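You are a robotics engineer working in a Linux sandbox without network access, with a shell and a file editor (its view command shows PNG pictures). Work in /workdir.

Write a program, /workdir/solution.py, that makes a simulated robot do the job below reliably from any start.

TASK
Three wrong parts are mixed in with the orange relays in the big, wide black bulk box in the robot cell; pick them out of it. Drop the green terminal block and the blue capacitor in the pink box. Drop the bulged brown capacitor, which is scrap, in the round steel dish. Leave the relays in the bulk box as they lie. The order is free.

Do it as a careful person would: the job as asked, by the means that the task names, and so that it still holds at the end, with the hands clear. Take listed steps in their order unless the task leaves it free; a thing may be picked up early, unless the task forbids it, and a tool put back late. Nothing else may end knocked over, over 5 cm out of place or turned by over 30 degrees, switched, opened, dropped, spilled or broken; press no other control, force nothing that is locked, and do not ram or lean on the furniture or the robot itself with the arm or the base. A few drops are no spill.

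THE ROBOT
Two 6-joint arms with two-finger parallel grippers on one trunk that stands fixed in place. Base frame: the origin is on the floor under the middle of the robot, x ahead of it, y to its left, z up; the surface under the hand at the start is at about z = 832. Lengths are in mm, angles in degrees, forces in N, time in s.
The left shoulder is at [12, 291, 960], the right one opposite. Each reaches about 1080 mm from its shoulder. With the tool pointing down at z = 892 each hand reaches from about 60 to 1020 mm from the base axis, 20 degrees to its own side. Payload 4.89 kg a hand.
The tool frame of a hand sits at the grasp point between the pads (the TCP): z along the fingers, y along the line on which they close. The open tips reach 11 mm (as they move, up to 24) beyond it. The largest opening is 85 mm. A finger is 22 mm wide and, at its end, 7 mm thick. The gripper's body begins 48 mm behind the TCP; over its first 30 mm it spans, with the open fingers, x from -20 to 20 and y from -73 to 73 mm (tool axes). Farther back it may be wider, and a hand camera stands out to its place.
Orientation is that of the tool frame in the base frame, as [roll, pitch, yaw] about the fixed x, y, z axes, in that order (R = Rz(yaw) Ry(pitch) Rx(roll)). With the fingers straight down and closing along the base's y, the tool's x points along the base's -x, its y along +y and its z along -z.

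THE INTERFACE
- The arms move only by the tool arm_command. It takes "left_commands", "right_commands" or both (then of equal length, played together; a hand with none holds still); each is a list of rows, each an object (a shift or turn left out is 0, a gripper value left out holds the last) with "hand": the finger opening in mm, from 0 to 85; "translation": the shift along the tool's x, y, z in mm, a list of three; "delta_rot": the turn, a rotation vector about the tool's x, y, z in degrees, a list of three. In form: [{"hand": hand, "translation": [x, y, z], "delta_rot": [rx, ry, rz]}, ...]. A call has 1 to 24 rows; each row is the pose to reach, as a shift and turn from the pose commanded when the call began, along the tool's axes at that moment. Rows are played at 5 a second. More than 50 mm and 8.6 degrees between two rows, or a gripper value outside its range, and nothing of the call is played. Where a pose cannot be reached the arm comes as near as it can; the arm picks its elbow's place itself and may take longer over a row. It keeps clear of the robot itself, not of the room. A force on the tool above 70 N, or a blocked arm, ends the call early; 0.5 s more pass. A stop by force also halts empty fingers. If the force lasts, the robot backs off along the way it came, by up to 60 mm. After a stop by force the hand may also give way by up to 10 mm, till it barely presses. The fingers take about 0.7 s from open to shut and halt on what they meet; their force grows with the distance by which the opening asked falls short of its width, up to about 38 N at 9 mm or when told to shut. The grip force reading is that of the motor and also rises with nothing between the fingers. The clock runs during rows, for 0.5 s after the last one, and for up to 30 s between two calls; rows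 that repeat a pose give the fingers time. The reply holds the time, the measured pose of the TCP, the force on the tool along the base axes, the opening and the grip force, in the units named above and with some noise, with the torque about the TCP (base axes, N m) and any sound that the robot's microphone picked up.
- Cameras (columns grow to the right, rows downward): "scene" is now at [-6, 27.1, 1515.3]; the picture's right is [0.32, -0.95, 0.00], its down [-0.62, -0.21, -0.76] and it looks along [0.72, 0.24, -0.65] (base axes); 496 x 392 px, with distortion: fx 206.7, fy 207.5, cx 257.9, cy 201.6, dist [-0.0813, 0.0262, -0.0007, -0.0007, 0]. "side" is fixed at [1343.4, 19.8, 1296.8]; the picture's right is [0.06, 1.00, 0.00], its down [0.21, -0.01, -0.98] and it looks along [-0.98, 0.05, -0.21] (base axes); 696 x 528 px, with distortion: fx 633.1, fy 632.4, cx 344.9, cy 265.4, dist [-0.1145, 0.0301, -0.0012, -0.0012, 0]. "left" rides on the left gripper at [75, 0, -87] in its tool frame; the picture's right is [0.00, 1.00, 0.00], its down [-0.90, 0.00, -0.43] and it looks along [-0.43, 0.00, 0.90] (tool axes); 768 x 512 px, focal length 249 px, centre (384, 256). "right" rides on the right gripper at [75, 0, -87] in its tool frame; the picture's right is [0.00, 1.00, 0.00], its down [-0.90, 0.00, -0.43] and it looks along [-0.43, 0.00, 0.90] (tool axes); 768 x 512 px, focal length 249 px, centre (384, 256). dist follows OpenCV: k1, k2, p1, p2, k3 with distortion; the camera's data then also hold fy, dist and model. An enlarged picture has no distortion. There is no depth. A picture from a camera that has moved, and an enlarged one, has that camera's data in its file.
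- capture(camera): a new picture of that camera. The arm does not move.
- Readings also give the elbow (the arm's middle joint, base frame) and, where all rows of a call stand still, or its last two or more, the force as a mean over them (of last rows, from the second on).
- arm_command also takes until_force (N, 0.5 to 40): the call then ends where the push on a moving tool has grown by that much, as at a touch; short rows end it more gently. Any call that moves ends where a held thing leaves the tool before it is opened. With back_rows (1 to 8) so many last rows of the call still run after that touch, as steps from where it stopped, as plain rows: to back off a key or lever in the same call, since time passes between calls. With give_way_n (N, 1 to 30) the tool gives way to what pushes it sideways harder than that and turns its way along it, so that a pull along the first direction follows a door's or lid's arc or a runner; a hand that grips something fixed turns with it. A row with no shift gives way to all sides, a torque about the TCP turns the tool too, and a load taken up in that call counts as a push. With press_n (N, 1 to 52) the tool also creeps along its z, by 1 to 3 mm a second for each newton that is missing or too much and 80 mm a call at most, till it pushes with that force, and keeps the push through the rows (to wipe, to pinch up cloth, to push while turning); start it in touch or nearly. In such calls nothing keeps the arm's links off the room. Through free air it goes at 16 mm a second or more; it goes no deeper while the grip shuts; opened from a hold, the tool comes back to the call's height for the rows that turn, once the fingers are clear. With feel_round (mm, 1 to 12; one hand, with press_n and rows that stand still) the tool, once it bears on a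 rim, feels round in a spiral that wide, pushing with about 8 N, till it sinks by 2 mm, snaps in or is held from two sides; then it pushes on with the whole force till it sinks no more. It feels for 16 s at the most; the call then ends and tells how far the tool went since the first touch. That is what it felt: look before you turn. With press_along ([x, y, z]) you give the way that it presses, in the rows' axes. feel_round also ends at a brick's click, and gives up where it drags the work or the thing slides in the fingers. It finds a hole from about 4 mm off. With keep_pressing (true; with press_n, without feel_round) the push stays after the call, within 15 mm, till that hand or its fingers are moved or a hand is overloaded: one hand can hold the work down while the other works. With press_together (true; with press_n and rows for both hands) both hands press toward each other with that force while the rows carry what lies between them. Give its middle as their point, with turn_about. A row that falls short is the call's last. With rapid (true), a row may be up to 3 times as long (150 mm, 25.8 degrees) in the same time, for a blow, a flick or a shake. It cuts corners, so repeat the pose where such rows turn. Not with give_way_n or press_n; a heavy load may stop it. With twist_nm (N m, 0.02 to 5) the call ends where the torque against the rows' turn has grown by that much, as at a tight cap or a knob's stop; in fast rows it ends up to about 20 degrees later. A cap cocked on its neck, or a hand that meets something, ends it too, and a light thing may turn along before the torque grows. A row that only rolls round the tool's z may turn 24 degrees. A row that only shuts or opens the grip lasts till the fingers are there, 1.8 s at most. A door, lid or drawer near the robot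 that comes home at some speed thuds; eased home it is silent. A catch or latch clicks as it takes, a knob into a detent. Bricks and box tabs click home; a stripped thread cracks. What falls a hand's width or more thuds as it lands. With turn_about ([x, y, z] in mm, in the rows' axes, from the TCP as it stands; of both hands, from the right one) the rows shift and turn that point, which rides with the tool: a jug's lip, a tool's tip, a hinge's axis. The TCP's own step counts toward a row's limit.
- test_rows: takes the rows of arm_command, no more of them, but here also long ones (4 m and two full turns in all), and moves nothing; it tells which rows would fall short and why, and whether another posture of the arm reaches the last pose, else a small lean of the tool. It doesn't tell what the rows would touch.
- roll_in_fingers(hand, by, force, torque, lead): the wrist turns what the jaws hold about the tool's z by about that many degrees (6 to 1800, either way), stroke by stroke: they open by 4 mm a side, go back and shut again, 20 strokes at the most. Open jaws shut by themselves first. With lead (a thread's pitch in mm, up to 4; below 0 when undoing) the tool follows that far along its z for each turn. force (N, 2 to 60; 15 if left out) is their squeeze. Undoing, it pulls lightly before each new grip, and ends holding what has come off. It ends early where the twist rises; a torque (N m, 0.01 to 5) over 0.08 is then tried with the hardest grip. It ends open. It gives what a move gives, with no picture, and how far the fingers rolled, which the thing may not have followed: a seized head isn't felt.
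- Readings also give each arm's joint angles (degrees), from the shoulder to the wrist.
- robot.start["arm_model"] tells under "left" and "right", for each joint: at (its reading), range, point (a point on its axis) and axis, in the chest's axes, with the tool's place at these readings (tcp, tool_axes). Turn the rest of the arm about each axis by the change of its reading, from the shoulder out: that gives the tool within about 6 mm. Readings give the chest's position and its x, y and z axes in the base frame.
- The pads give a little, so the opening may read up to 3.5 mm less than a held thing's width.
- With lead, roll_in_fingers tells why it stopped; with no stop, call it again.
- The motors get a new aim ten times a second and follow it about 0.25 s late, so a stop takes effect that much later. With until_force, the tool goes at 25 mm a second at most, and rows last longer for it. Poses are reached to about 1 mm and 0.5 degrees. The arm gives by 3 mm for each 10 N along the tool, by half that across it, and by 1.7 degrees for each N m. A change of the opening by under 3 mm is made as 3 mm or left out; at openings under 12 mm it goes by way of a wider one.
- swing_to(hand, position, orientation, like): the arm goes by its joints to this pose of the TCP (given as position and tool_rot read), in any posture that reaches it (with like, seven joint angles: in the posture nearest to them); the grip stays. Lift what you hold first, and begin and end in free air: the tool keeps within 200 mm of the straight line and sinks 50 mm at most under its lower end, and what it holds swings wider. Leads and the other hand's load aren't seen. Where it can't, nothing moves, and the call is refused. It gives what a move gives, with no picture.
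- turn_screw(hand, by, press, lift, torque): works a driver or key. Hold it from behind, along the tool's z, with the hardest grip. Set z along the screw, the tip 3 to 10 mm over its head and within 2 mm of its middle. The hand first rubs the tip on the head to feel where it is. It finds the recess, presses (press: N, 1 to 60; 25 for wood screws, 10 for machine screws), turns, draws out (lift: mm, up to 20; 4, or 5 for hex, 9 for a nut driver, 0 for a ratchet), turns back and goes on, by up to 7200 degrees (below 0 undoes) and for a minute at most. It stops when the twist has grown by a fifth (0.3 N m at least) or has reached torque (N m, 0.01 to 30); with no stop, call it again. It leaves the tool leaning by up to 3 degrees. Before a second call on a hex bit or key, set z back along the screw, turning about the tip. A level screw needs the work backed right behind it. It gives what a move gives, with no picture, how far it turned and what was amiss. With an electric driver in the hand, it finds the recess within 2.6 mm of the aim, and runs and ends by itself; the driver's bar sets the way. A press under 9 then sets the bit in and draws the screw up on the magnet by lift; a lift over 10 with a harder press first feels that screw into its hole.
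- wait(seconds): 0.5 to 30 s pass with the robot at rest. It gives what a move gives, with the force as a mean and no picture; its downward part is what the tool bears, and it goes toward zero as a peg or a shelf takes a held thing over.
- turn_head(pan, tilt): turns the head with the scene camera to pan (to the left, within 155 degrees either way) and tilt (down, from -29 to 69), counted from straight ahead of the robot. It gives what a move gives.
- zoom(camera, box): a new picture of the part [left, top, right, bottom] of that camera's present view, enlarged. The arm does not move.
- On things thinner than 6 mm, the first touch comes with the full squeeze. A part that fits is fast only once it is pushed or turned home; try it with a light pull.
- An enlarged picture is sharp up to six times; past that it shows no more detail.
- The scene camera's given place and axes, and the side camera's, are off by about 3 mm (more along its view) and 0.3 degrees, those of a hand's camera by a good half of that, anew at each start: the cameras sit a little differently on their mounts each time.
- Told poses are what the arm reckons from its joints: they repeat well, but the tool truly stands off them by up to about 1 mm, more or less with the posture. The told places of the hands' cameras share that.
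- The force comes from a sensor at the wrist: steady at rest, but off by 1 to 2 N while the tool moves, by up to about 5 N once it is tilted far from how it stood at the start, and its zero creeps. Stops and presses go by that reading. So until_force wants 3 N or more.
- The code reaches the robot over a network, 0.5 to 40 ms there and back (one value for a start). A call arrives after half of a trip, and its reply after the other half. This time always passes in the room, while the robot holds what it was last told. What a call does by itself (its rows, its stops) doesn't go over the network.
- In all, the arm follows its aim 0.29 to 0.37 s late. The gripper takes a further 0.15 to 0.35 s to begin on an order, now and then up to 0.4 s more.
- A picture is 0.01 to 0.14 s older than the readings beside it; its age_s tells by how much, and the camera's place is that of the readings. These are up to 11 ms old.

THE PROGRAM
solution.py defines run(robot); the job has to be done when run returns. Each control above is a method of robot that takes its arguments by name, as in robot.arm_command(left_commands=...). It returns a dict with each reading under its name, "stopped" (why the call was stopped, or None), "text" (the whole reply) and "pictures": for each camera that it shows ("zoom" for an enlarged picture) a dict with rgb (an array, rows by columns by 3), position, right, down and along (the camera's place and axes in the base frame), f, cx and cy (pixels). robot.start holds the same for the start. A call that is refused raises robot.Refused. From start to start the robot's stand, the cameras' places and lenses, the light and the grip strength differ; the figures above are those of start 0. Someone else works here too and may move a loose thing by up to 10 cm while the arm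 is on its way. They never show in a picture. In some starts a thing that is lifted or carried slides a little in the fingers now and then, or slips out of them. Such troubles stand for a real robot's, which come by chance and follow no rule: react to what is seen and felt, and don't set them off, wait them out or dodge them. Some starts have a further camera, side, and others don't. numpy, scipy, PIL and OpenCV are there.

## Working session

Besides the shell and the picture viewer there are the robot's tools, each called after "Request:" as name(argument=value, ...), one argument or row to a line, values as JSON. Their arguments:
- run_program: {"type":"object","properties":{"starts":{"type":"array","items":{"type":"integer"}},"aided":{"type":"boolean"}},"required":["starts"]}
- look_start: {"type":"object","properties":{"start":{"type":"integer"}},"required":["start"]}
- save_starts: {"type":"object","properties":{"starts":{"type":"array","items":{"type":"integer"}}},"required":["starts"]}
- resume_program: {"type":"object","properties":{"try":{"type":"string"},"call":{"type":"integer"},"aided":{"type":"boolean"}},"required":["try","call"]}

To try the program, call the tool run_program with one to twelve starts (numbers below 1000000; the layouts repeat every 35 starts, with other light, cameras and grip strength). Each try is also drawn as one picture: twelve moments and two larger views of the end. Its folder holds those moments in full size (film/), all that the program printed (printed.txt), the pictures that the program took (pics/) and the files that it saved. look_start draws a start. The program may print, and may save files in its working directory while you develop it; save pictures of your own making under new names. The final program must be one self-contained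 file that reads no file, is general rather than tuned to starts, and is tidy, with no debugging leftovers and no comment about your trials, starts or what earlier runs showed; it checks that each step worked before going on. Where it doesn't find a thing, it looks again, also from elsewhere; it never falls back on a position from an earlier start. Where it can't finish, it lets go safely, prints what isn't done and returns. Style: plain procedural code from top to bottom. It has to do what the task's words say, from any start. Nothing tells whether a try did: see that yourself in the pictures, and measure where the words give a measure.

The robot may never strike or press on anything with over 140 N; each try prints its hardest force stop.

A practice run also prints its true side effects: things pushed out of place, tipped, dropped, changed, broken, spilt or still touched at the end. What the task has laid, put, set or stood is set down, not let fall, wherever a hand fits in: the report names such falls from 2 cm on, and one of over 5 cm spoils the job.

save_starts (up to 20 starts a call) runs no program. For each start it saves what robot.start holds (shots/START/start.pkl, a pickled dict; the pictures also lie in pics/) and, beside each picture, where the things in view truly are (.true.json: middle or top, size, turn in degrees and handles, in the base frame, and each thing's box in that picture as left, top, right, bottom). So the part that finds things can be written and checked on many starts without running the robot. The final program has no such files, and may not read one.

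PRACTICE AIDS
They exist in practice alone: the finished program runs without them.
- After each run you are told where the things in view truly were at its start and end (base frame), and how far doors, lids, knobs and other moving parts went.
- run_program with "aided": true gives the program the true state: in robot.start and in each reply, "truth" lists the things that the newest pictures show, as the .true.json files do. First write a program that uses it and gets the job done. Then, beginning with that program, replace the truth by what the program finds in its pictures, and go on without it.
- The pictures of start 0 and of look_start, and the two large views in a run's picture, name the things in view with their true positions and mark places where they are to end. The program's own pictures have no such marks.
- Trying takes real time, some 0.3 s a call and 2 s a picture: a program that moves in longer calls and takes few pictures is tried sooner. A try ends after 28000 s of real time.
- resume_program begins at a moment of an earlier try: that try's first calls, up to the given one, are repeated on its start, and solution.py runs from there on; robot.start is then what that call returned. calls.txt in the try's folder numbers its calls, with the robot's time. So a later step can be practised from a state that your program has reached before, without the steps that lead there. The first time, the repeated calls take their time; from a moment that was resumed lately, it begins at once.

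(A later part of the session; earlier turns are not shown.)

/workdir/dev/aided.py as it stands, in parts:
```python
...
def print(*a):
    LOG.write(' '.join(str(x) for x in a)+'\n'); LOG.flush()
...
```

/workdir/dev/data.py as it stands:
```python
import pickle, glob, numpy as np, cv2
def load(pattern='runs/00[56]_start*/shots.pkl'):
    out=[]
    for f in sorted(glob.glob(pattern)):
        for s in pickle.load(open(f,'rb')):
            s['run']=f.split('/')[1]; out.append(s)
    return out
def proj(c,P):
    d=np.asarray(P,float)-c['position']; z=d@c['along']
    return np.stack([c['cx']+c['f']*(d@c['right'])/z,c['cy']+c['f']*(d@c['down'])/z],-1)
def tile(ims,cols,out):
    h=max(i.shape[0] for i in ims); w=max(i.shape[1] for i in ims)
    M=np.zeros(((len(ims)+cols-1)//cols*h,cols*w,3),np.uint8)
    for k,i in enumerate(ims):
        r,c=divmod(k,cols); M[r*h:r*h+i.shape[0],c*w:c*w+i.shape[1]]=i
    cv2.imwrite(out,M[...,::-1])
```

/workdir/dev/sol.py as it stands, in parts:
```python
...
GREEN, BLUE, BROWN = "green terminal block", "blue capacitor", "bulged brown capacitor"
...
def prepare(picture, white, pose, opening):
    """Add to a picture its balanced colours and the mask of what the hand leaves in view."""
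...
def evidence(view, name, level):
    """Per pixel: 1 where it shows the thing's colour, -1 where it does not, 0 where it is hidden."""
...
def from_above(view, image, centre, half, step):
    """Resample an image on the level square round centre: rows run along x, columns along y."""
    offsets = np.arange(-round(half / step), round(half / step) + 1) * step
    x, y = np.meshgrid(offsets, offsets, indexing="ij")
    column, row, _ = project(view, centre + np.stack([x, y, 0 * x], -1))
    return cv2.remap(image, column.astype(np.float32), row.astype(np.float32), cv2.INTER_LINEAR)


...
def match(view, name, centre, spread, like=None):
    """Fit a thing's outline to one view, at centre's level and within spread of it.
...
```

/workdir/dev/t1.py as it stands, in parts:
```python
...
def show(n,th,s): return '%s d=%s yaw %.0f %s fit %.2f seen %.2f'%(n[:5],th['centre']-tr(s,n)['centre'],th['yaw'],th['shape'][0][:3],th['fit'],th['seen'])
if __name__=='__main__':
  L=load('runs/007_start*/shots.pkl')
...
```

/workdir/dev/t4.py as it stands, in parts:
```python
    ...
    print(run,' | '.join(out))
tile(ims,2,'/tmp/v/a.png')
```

```bash
cd /workdir; cut -c1-260 runs/008_start0/log.txt; grep -n -A14 -m1 "is_sorted \['bulge" runs/008_start1/log.txt | cut -c1-260;  grep -B8 -m1 "is_sorted \['bulge" runs/008_start1/log.txt | cut -c1-260
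```

```text
    #1 t3 0 rows  [ 348.2  171.  1288.6    0.1    0.1    0. ] w 85.2 0.0 F [0.1, -0.1, 0.3]  
    #2 t6 0 rows  [ 348.1  171.  1288.7    0.1    0.1    0. ] w 85.2 0.1 F [-0.4, 0.1, 0.1]  
    #3 t9 14 rows  [ 619.8   -0.5 1229.1    0.1   -0.     0.1] w 85.2 0.1 F [0.6, -0.1, -0.2]  
    look 0 survey<run
    #5 t11 5 rows  [ 599.5  -99.8 1180.5    0.1    0.1    0.1] w 85.2 0.1 F [-0.1, -0.1, 0.0]  
    look 1 survey<run
   vessel_near ['black'] -> <black ('tub', 280, 240, 85) [ 696.8 -124.8  981. ] yaw 0 fit 0.74 seen 0.94 err [-3.2  0.2  3. ]> (1.3s)
   sightings ['pink '] -> [<pink  ('tub', 100, 100, 50) [753.1 224.4 991.8] yaw -94 fit 0.96 seen 0.81 err [-4.9 -3.6  3.8]>] (0.8s)
   vessels_in  -> {<black ('tub', 280, 240, 85) [ 696.8 -124.8  981. ] yaw 0 fit 0.74 seen 0.94 err [-3.2  0.2  3. ]>, <pink  ('tub', 100, 100, 50) [753.1 224.4 991.8] yaw -94 fit 0.96 seen 0.81 err [-4.9 -3.6  3.8]>, <steel ('drum', 91, 91, 50) [618.5 100.5 9
   viewing_pose  -> [ 671.7  -47.3 1185.5   30.     0.    -0. ] (0.1s)
    #7 t26 5 rows  [ 671.8  -47.4 1185.6   29.6   -0.1   -0.3] w 85.2 0.0 F [-0.3, -0.4, 0.1]  
    look 2 look_at<spots_to_search
   vessel_near ['black'] -> <black ('tub', 280, 240, 85) [ 698.3 -124.8  981. ] yaw 0 fit 0.78 seen 0.96 err [-1.7  0.2  3. ]> (1.0s)
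   spots_to_search ['green'] -> [[681.3 -69.9 949. ], [ 638.3 -124.8  949. ], [ 758.3 -124.8  949. ]] (15.2s)
   viewing_pose  -> [ 675.6   23.3 1075.5   30.     0.    -0. ] (0.1s)
    #9 t31 6 rows  [ 675.4   23.5 1075.    30.    -0.3   -0.1] w 85.2 0.0 F [-0.1, -0.1, 0.8]  
    look 3 look_at<locate
   viewing_pose  -> [ 746.3  -32.4 1075.5   30.     0.    -0. ] (0.2s)
    #11 t33 4 rows  [ 746.7  -32.6 1076.1   30.1    0.3    0.1] w 85.2 0.0 F [-0.2, -0.6, 0.3]  
    look 4 look_at<locate
   sightings ['green'] -> [<green ('block', 23, 19, 13) [681.  -70.7 948.2] yaw -90 fit 0.93 seen 1.00 err [ 1.  -0.7  2.2]>] (0.4s)
   locate ['green'] -> [<green ('block', 23, 19, 13) [681.  -70.7 949. ] yaw -90 fit 0.93 seen 1.00 err [ 1.  -0.7  3. ]>, .] (24.6s)
   plan_grasp  -> [[681.  -70.7 965.5  90.    0.    0. ], 34.0, 19] (0.2s)
    #13 t36 9 rows  [ 681.4  -70.9 1074.5   90.1   -0.1    0.2] w 33.7 0.0 F [0.1, -0.1, -0.1]  
    #14 t40 4 rows feel [680.7 -70.7 997.8  90.1  -0.1   0.2] w 33.7 0.1 F [0.2, 0.4, 0.4]  
    look 5 pick<g
   still_there  -> True (0.0s)
    #16 t42 2 rows feel [680.7 -70.7 963.9  90.1   0.1  -0.3] w 33.7 0.0 F [0.0, -0.2, 1.2] stopped in row 2 (left hand): the force on the tool changed by as much as was asked; the commanded pose now lies on the row's line, as far along as the tool got 
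    #17 t43 1 rows  [680.7 -70.7 964.9  90.1   0.1  -0.3] w 33.7 0.0 F [0.0, -0.3, 0.1]  
    #18 t45 3 rows  [680.6 -70.7 965.1  90.1   0.1  -0.3] w 19.6 37.3 F [0.2, -0.1, 0.6]  
    #19 t47 5 rows  [ 680.5  -69.7 1074.9   90.1    0.    -0.3] w 19.6 37.6 F [-0.1, 0.1, -0.4]  
   pick  -> True (17.4s)
   release_pose ['green'] -> [ 770.1  223.4 1005.5   -3.5    0.    -0. ] (0.0s)
    #20 t50 14 rows  [ 771.2  222.4 1076.5   -3.6    0.1    0.1] w 19.6 38.0 F [-0.6, -0.4, -0.5]  
    look 6 deliver<sort_part
   vessel_near ['pink '] -> <pink  ('tub', 100, 100, 50) [754.  229.  991.8] yaw -89 fit 0.89 seen 0.88 err [-4.   1.   3.8]> (0.5s)
   release_pose ['green'] -> [ 771.   229.3 1005.5    1.     0.    -0. ] (0.0s)
    #22 t55 3 rows feel [ 771.5  229.6 1005.4    0.8   -0.2    0.1] w 19.6 38.0 F [-0.1, 0.7, 0.0]  
    #23 t56 3 rows  [ 771.5  229.7 1005.3    0.8   -0.2    0.1] w 28.4 0.1 F [-0.1, 0.6, 0.3]  
    #24 t58 3 rows  [ 771.5  229.6 1075.8    0.8   -0.1    0.1] w 28.4 0.0 F [-0.1, -0.3, -0.6]  
   viewing_pose  -> [ 829.   229.  1075.5    0.     0.    -0. ] (0.1s)
    #25 t60 3 rows  [ 828.6  228.6 1075.2    0.1    0.1   -0.1] w 84.8 0.1 F [-0.5, -0.1, 0.0]  
    look 7 look_at<is_sorted
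   vessel_near ['pink '] -> <pink  ('tub', 100, 100, 50) [758.6 228.1 991.8] yaw -90 fit 0.90 seen 1.00 err [0.6 0.1 3.8]> (0.4s)
   is_sorted ['green'] -> True (4.8s)
   sort_part ['green'] -> True (63.1s)
   viewing_pose  -> [ 645.8  -19.9 1185.5   60.     0.    -0. ] (0.1s)
    #27 t64 14 rows  [ 646.   -19.6 1185.1   60.1    0.2    0.3] w 84.8 0.0 F [-0.4, 0.4, -0.1]  
    look 8 look_at<spots_to_search
   vessel_near ['black'] -> <black ('tub', 280, 240, 85) [ 699.8 -123.3  981. ] yaw 0 fit 0.66 seen 0.91 err [-0.2  1.7  3. ]> (0.9s)
   spots_to_search ['blue '] -> [[ 634.4 -108.9  951.5], [ 639.8 -123.3  951.5], [ 759.8 -123.3  951.5]] (7.7s)
   viewing_pose  -> [ 722.3  -53.3 1075.5   90.     0.    -0. ] (0.1s)
    #29 t68 6 rows  [ 721.7  -54.2 1075.8   90.    -0.5   -0.2] w 84.8 0.0 F [-0.6, 0.1, 0.4]  
    look 9 look_at<locate
   viewing_pose  -> [ 634.4  -33.9 1075.5   90.     0.    -0. ] (0.1s)
    #31 t69 4 rows  [ 634.5  -33.7 1075.    90.     0.1    0. ] w 84.8 0.1 F [-0.4, 0.2, -0.3]  
    look 10 look_at<locate
   sightings ['blue '] -> [<blue  ('roller', 28, 18, 18) [ 636.8 -109.   946.6] yaw 0 fit 0.90 seen 1.00 err [ 2.8  1.  -2.4]>] (0.2s)
   locate ['blue '] -> [<blue  ('roller', 28, 18, 18) [ 636.8 -108.9  951.5] yaw 0 fit 0.90 seen 1.00 err [2.8 1.1 2.5]>, .] (18.2s)
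   plan_grasp  -> [[ 636.8 -108.9  965.7    0.     0.     0. ], 32.0, 18] (0.2s)
    #33 t73 13 rows  [ 636.2 -109.1 1075.4    0.     0.1    0.1] w 31.6 0.0 F [-0.6, 0.0, 0.3]  
    #34 t77 4 rows feel [ 637.  -109.   998.5    0.1    0.2    0.1] w 31.6 0.1 F [-0.6, -0.2, -0.2]  
    look 11 pick<g
   still_there  -> False (0.0s)
    #36 t79 4 rows  [ 637.  -108.9 1074.4    0.1    0.2    0.1] w 31.6 0.0 F [0.0, 0.1, -0.6]  
   pick  -> False (16.0s)
   viewing_pose  -> [ 647.3  -18.4 1185.5   60.     0.    -0. ] (0.1s)
    #37 t81 9 rows  [ 648.1  -17.7 1185.9   59.9   -0.2   -0.3] w 85.2 0.1 F [-1.1, -0.2, -0.1]  
    look 12 look_at<spots_to_search
   vessel_near ['black'] -> <black ('tub', 280, 240, 85) [ 699.8 -123.4  981. ] yaw 0 fit 0.67 seen 0.91 err [-0.2  1.6  3. ]> (0.9s)
   spots_to_search ['blue '] -> [[712.8 -89.7 951.5], [ 639.8 -123.4  951.5], [ 759.8 -123.4  951.5]] (7.6s)
   viewing_pose  -> [ 706.8    3.2 1075.5   30.     0.    -0. ] (0.1s)
    #39 t85 6 rows  [ 706.9    2.8 1075.5   29.9   -0.3    0.1] w 85.2 0.1 F [-0.4, 0.3, -0.1]  
    look 13 look_at<locate
   viewing_pose  -> [ 750.3  -24.7 1075.5   60.     0.    -0. ] (0.1s)
    #41 t87 5 rows  [ 750.1  -24.7 1075.    59.9    0.1   -0.1] w 85.2 0.0 F [-0.5, 0.0, 0.3]  
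    look 14 look_at<locate
   sightings ['blue '] -> [<blue  ('roller', 28, 18, 18) [713.  -89.9 951. ] yaw 51 fit 0.83 seen 1.00 err [1.  1.1 2. ]>] (0.3s)
   locate ['blue '] -> [<blue  ('roller', 28, 18, 18) [713.  -89.9 951.5] yaw 51 fit 0.83 seen 1.00 err [1.  1.1 2.5]>, .] (19.7s)
   plan_grasp  -> [[708.6 -92.2 964.5  27.    0.    0. ], 42.0, 18] (0.5s)
    #43 t90 5 rows  [ 709.   -92.  1076.2   27.1    0.2    0. ] w 42.3 0.1 F [-0.1, -0.3, -0.1]  
    #44 t94 4 rows feel [708.5 -92.1 996.9  27.2   0.3  -0.1] w 42.3 0.1 F [-0.4, 0.2, 0.5]  
    look 15 pick<g
   still_there  -> True (0.0s)
    #46 t96 2 rows feel [707.7 -92.6 963.1  26.7  -0.3  -0.1] w 42.3 0.1 F [-0.2, -0.3, 1.1] stopped in row 2 (left hand): the force on the tool changed by as much as was asked; the commanded pose now lies on the row's line, as far along as the tool got 
    #47 t97 1 rows  [708.5 -92.2 963.7  26.7  -0.2  -0.2] w 42.3 0.0 F [-0.5, -0.2, 0.4]  
    #48 t99 3 rows  [708.1 -92.1 965.2  26.7  -0.2  -0.1] w 17.7 38.0 F [-0.6, 0.5, 2.6]  
    #49 t100 5 rows  [ 708.6  -92.5 1073.9   26.7   -0.3   -0.1] w 17.7 37.7 F [-0.4, 0.2, -0.3]  
   pick  -> True (27.8s)
   release_pose ['blue '] -> [ 741.6  228.1 1005.5    0.     0.    -0. ] (0.0s)
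    #50 t104 13 rows  [ 741.2  228.5 1076.6    0.2   -0.1   -0. ] w 17.7 37.6 F [-0.3, -0.4, -0.3]  
    look 16 deliver<sort_part
   vessel_near ['pink '] -> <pink  ('tub', 100, 100, 50) [754.  228.1 991.8] yaw -90 fit 0.78 seen 0.68 err [-4.   0.1  3.8]> (0.4s)
   release_pose ['blue '] -> [ 737.   228.1 1005.5    0.     0.    -0. ] (0.0s)
    #52 t108 3 rows feel [ 737.5  227.9 1005.2   -0.2   -0.1    0. ] w 17.7 37.5 F [-0.2, -0.3, 0.1]  
    #53 t110 3 rows  [ 737.5  227.9 1005.3   -0.2   -0.1    0. ] w 26.9 0.0 F [-0.6, -0.4, 0.3]  
    #54 t111 3 rows  [ 737.1  227.9 1075.5   -0.2    0.     0. ] w 26.9 0.0 F [-0.7, -0.3, 0.0]  
   viewing_pose  -> [ 829.   228.1 1075.5    0.     0.    -0. ] (0.1s)
    #55 t113 4 rows  [ 829.1  228.3 1075.2    0.3   -0.1    0.1] w 85.2 0.1 F [-0.6, -0.1, -0.1]  
    look 17 look_at<is_sorted
   vessel_near ['pink '] -> <pink  ('tub', 100, 100, 50) [757.6 228.1 991.8] yaw -90 fit 0.87 seen 1.00 err [-0.4  0.1  3.8]> (0.3s)
   is_sorted ['blue '] -> True (5.1s)
   sort_part ['blue '] -> True (106.4s)
   viewing_pose  -> [ 647.3  -18.4 1185.5   60.     0.    -0. ] (0.1s)
    #57 t117 14 rows  [ 645.6  -17.7 1185.    59.8    0.2    0.3] w 84.8 0.0 F [-0.2, -0.1, -0.1]  
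    look 18 look_at<spots_to_search
   vessel_near ['black'] -> <black ('tub', 280, 240, 85) [ 699.8 -123.4  981. ] yaw 0 fit 0.66 seen 0.90 err [-0.2  1.6  3. ]> (1.0s)
   spots_to_search ['bulge'] -> [[ 689.7 -134.5  951.5], [ 639.8 -123.4  951.5], [ 759.8 -123.4  951.5]] (7.4s)
   viewing_pose  -> [ 687.1  -37.5 1075.5   30.     0.    -0. ] (0.1s)
    #59 t121 5 rows  [ 687.6  -37.9 1075.6   30.     0.1   -0.2] w 85.2 0.1 F [-0.4, -1.0, 0.3]  
    look 19 look_at<locate
   viewing_pose  -> [ 727.2  -69.5 1075.5   60.     0.    -0. ] (0.1s)
    #61 t123 5 rows  [ 726.5  -70.1 1075.3   60.    -0.    -0.2] w 84.8 0.1 F [-0.5, 0.2, -0.1]  
    look 20 look_at<locate
   sightings ['bulge'] -> [<bulge ('roller', 28, 18, 18) [ 691.8 -134.9  948.2] yaw 1 fit 0.82 seen 1.00 err [ 2.8  0.1 -0.8]>, <bulge ('roller', 28, 18, 18) [ 691.8 -135.2  947.9] yaw 1 fit 0.81 seen 1.00 err [ 2.8 -0.2 -1.1]>, <bulge ('roller', 28, 18, 18) [
   locate ['bulge'] -> [<bulge ('roller', 28, 18, 18) [ 691.8 -134.9  951.5] yaw 1 fit 0.82 seen 1.00 err [2.8 0.1 2.5]>, .] (16.6s)
   plan_grasp  -> [[ 690.2 -135.   966.7    1.     6.     0.1], 32.0, 18] (0.2s)
    #63 t127 10 rows  [ 680.  -134.8 1075.7    0.9    6.1    0.2] w 32.8 0.1 F [-0.2, -0.5, 0.0]  
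    #64 t131 4 rows feel [ 686.3 -134.7  998.7    1.     6.1    0.2] w 32.5 0.1 F [0.0, -0.1, -0.2]  
    look 21 pick<g
   still_there  -> True (0.0s)
    #66 t133 2 rows feel [ 690.  -135.2  965.2    1.     6.     0.2] w 32.5 0.0 F [0.1, 0.6, 0.7] stopped in row 2 (left hand): the force on the tool changed by as much as was asked; the commanded pose now lies on the row's line, as far along as the tool got 
    #67 t134 1 rows  [ 689.8 -135.5  966.2    1.     6.1    0.2] w 32.5 0.1 F [-0.1, -0.2, -0.4]  
    #68 t136 3 rows  [ 689.9 -135.5  966.4    1.     5.8    0.1] w 17.2 38.0 F [-0.1, 0.1, -0.1]  
    #69 t138 5 rows  [ 678.7 -135.2 1074.6    1.     5.7    0.1] w 17.2 38.5 F [0.1, 0.3, -0.3]  
   pick  -> True (17.8s)
   release_pose ['bulge'] -> [618.5 100.5 983.2   0.    0.   -0. ] (0.0s)
    #70 t140 10 rows  [ 618.   100.5 1075.4    0.3    0.    -0.2] w 17.2 38.0 F [-0.7, -0.5, -0.3]  
    look 22 deliver<sort_part
   vessel_near ['steel'] -> <steel ('drum', 91, 91, 50) [618.5 100.5 969.5] yaw 0 fit 0.56 seen 0.00 err [-1.5  0.5  0.5]> (0.0s)
   release_pose ['bulge'] -> [618.5 100.5 983.2   0.    0.   -0. ] (0.0s)
    #72 t145 4 rows feel [618.8 100.3 983.8  -0.2  -0.   -0.2] w 17.2 37.5 F [-0.1, 0.6, 0.7]  
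    #73 t147 3 rows  [618.8 100.2 983.8  -0.2  -0.2   0.3] w 26.0 0.0 F [-0.4, 0.1, 0.7]  
    #74 t148 4 rows  [ 618.8  100.4 1075.5   -0.2    0.     0.2] w 26.0 0.1 F [-0.5, 0.0, -0.2]  
   viewing_pose  -> [ 693.5  100.5 1075.5    0.     0.    -0. ] (0.1s)
    #75 t150 3 rows  [ 693.4  100.7 1075.3   -0.2    0.1   -0.3] w 85.2 0.1 F [-0.6, -0.2, -0.7]  
    look 23 look_at<is_sorted
   vessel_near ['steel'] -> <steel ('drum', 91, 91, 50) [620.  100.5 969.5] yaw 0 fit 0.90 seen 0.00 err [0.  0.5 0.5]> (0.0s)
   is_sorted ['bulge'] -> True (3.6s)
   sort_part ['bulge'] -> True (52.0s)
131:   is_sorted ['bulge'] -> False (3.5s)
132-   viewing_pose  -> [ 672.9 -120.9 1193.8   90.     7.3   -6.8] (0.1s)
133-    #71 t166 15 rows  [ 673.4 -121.2 1193.5   90.     7.6   -6.6] w 85.1 0.2 F [-0.2, 0.7, -0.6]  
134-    look 20 look_at<spots_to_search
135-   vessel_near ['black'] -> <black ('tub', 280, 240, 85) [ 751.3 -225.1  982.2] yaw 0 fit 0.66 seen 0.90 err [ 1.3 -0.1  4.2]> (0.8s)
136-   spots_to_search ['bulge'] -> [[669.7  -1.3 952.7], [ 691.3 -225.1  952.7], [ 811.3 -225.1  952.7]] (6.8s)
137-   viewing_pose  -> [ 633.2  114.8 1083.8   60.     0.    -0. ] (0.1s)
138-    #73 t171 11 rows  [ 632.   114.8 1083.3   60.3   -0.1    0. ] w 85.1 0.1 F [-0.7, 0.5, 0.6]  
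139-    look 21 look_at<locate
140-   viewing_pose  -> [ 707.2   63.7 1083.8   60.     0.    -0. ] (0.1s)
141-    #75 t172 4 rows  [ 707.5   62.9 1083.6   59.8   -0.3    0.2] w 85.1 0.1 F [-1.0, 0.0, 0.5]  
142-    look 22 look_at<locate
143-   sightings ['bulge'] -> [] (0.0s)
144-   viewing_pose  -> [ 784.4 -153.7 1083.8   90.    14.   -14.3] (0.1s)
145-    #77 t175 10 rows  [ 784.3 -153.8 1085.    90.1   14.1  -14.3] w 85.1 0.1 F [-0.1, 0.1, -0.3]  
   release_pose ['bulge'] -> [669.5  -1.5 982.4   0.    0.   -0. ] (0.0s)
    #66 t157 5 rows feel [669.6  -1.3 982.4  -0.1   0.3  -0.3] w 17.6 20.9 F [-1.1, 0.4, 0.9]  
    #67 t158 3 rows  [669.7  -1.3 982.6  -0.1   0.3  -0.2] w 26.2 0.2 F [-1.3, 0.3, 0.7]  
    #68 t160 5 rows  [ 669.4   -1.4 1083.1   -0.1    0.3   -0.2] w 26.2 0.0 F [-0.8, 0.6, -0.3]  
   viewing_pose  -> [ 744.5   -1.5 1083.8    0.     0.    -0. ] (0.2s)
    #69 t162 4 rows  [ 744.4   -1.5 1083.7   -0.1   -0.3   -0.1] w 85.1 0.1 F [-0.9, 0.1, 0.0]  
    look 19 look_at<is_sorted
   vessel_near ['steel'] -> <steel ('drum', 91, 91, 50) [671.    0.  968.7] yaw 0 fit 0.89 seen 0.00 err [ 1.   0.  -0.3]> (0.0s)
   is_sorted ['bulge'] -> False (3.5s)
```

```bash
cd /workdir; cat > dev/vw.py <<'E'
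import sys,pickle; sys.path.insert(0,'dev')
from t1 import *
def views(run): return pickle.load(open('runs/%s/views.pkl'%run,'rb'))
def PV(s): return prepare(s['pic'],s['white'],s['pose'],s['w'])
if __name__=='__main__':
    ims=[]
    for a in sys.argv[2:]:
        run,idx=a.split(':'); S=views(run)
        for i in idx.split(','):
            im=S[int(i)]['pic']['rgb'].copy(); cv2.putText(im,run+' '+i+' '+S[int(i)]['tag'],(5,505),0,.6,(255,255,0),2); ims.append(im)
    tile(ims,int(sys.argv[1]),'/tmp/v/a.png')
E
python3 dev/vw.py 2 008_start0:23,11,20 008_start1:19,22,20
```

```text
(no output)
```

View /tmp/v/a.png

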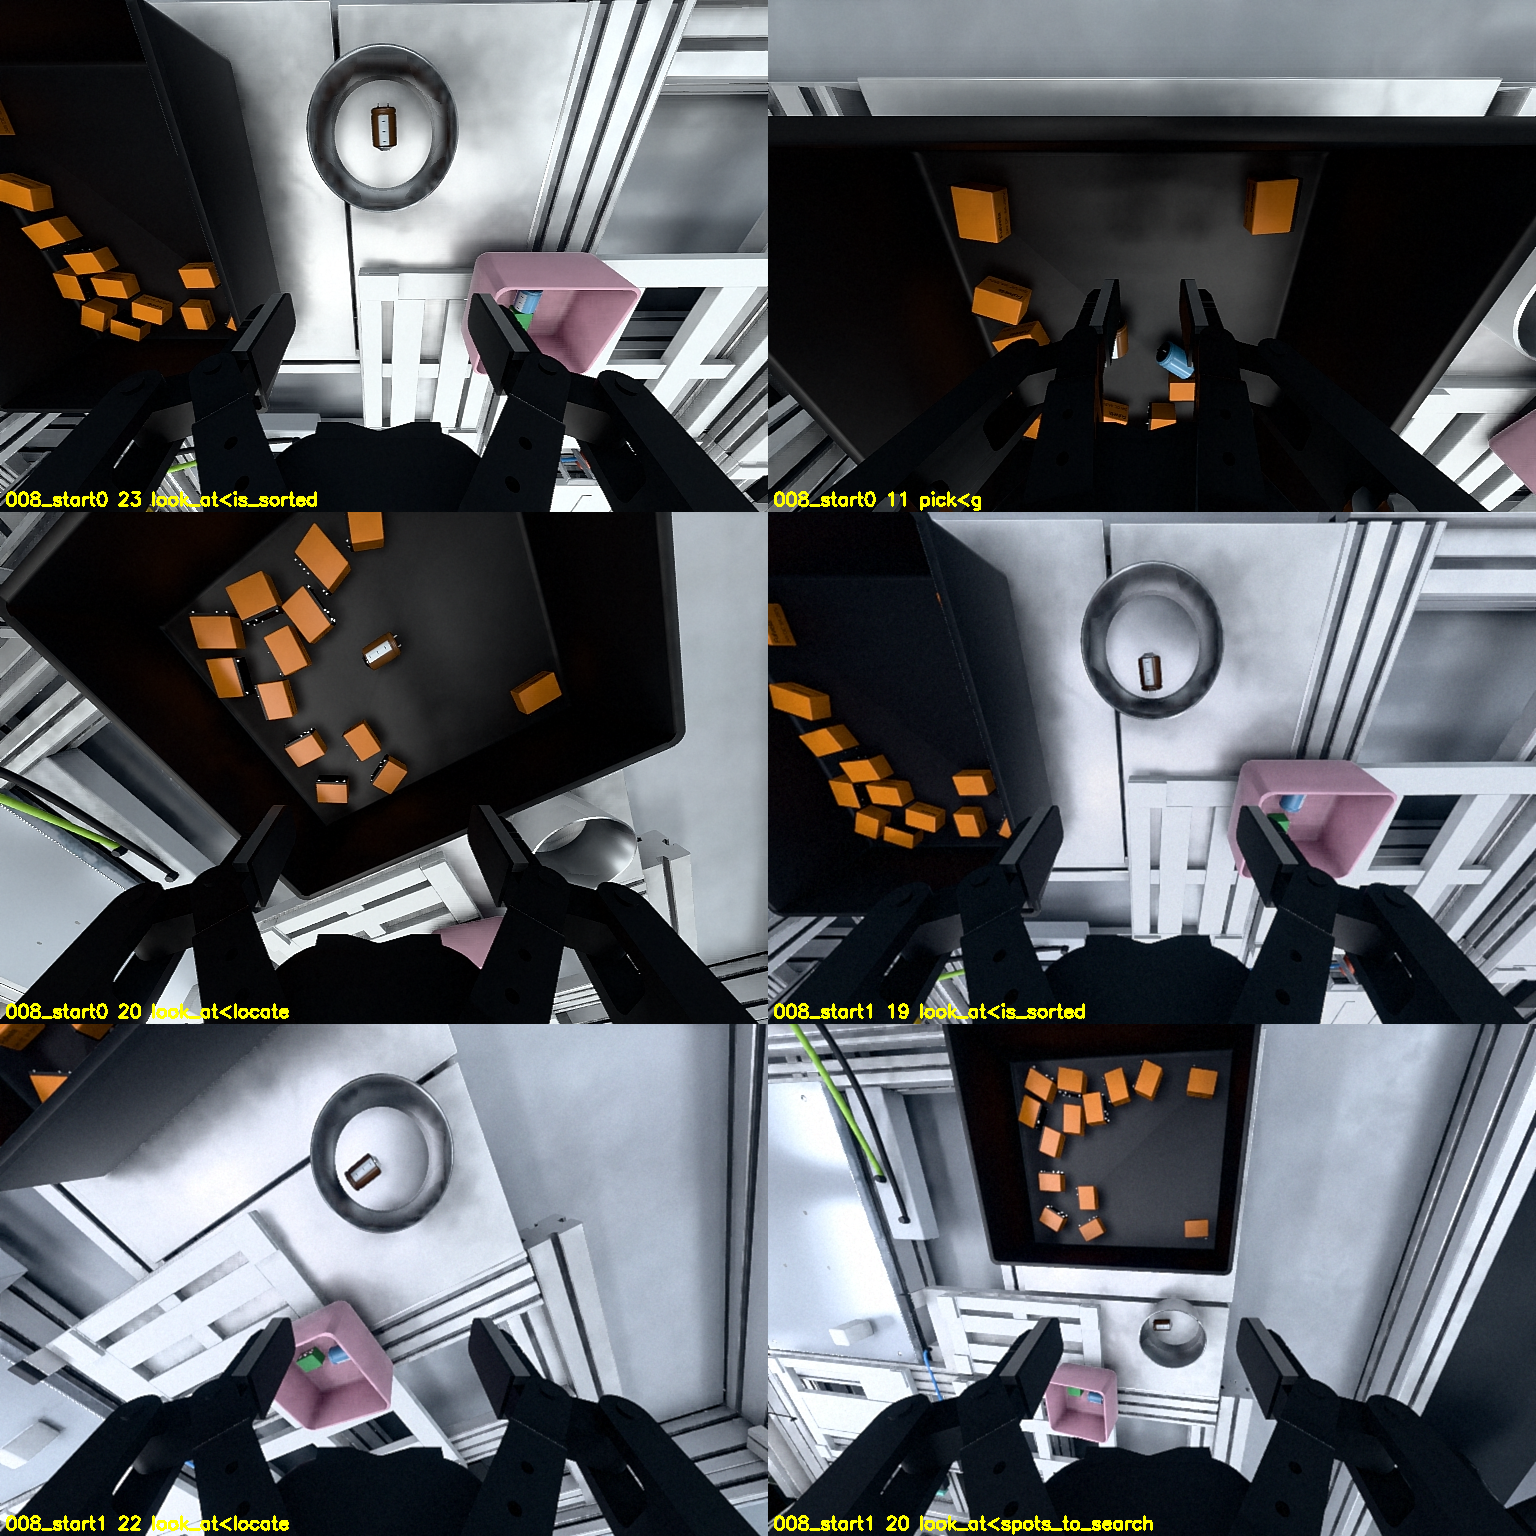

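```bash
cd /workdir; cat > dev/t5.py <<'E'
from vw import *
ims=[]
for run,i in (('008_start0',23),('008_start0',20),('008_start1',19),('008_start1',22),('008_start1',21),('008_start1',16),('008_start1',15)):
    s=views(run)[i]; v=PV(s); c=np.array(tr(s,BROWN)['centre'],float)
    col=[from_above(v,x,c,30,0.25) for x in (v['rgb'],np.uint8(np.clip(v['hue'],0,85)*3),np.uint8(v['sat']*255),np.uint8(np.clip(v['val'],0,1)*255),np.uint8(127+127*evidence(v,BROWN,c[2])))]
    ims.append(np.vstack([x if x.ndim==3 else np.dstack([x]*3) for x in col])); print(s['tag'],s['white'],match(v,BROWN,c,20))
tile(ims,7,'/tmp/v/a.png')
E
python3 dev/t5.py
```

```text
look_at<is_sorted [1. 1. 1.] {'score': np.float32(933.2063), 'name': 'bulged brown capacitor', 'shape': ('roller', 28, 18, 18), 'yaw': -90, 'centre': array([609.6,  93.8, 957. ]), 'fit': np.float64(0.5193498452012384), 'seen': np.float64(0.9966428871170793)}
look_at<locate [1. 1. 1.] {'score': np.float32(1040.2782), 'name': 'bulged brown capacitor', 'shape': ('roller', 28, 18, 18), 'yaw': 1, 'centre': array([ 691.9, -135. ,  949. ]), 'fit': np.float64(0.8177550149381135), 'seen': np.float64(1.0)}
look_at<is_sorted [0.9 1.  1.1] {'score': np.float32(721.5389), 'name': 'bulged brown capacitor', 'shape': ('roller', 28, 18, 18), 'yaw': 0, 'centre': array([680.3,  11. , 957. ]), 'fit': np.float64(0.21122661122661124), 'seen': np.float64(0.997874149659864)}
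look_at<locate [0.9 1.  1.1] {'score': np.float32(711.65063), 'name': 'bulged brown capacitor', 'shape': ('roller', 28, 18, 18), 'yaw': 0, 'centre': array([676.5,  10.5, 957. ]), 'fit': np.float64(0.14796547472256474), 'seen': np.float64(1.0)}
look_at<locate [0.9 1.  1.1] {'score': np.float32(768.1308), 'name': 'bulged brown capacitor', 'shape': ('roller', 28, 18, 18), 'yaw': 50, 'centre': array([667.8,  19.2, 957. ]), 'fit': np.float64(0.0), 'seen': np.float64(1.0)}
look_at<locate [0.9 1.  1.1] {'score': np.float32(877.08496), 'name': 'bulged brown capacitor', 'shape': ('roller', 28, 18, 18), 'yaw': -1, 'centre': array([ 742.4, -235.5,  949. ]), 'fit': np.float64(0.8036097980232059), 'seen': np.float64(0.9982817869415808)}
look_at<locate [0.9 1.  1.1] {'score': np.float32(1031.8795), 'name': 'bulged brown capacitor', 'shape': ('roller', 28, 18, 18), 'yaw': 0, 'centre': array([ 742.4, -236. ,  949. ]), 'fit': np.float64(0.8123404255319149), 'seen': np.float64(0.9982869379014989)}
```

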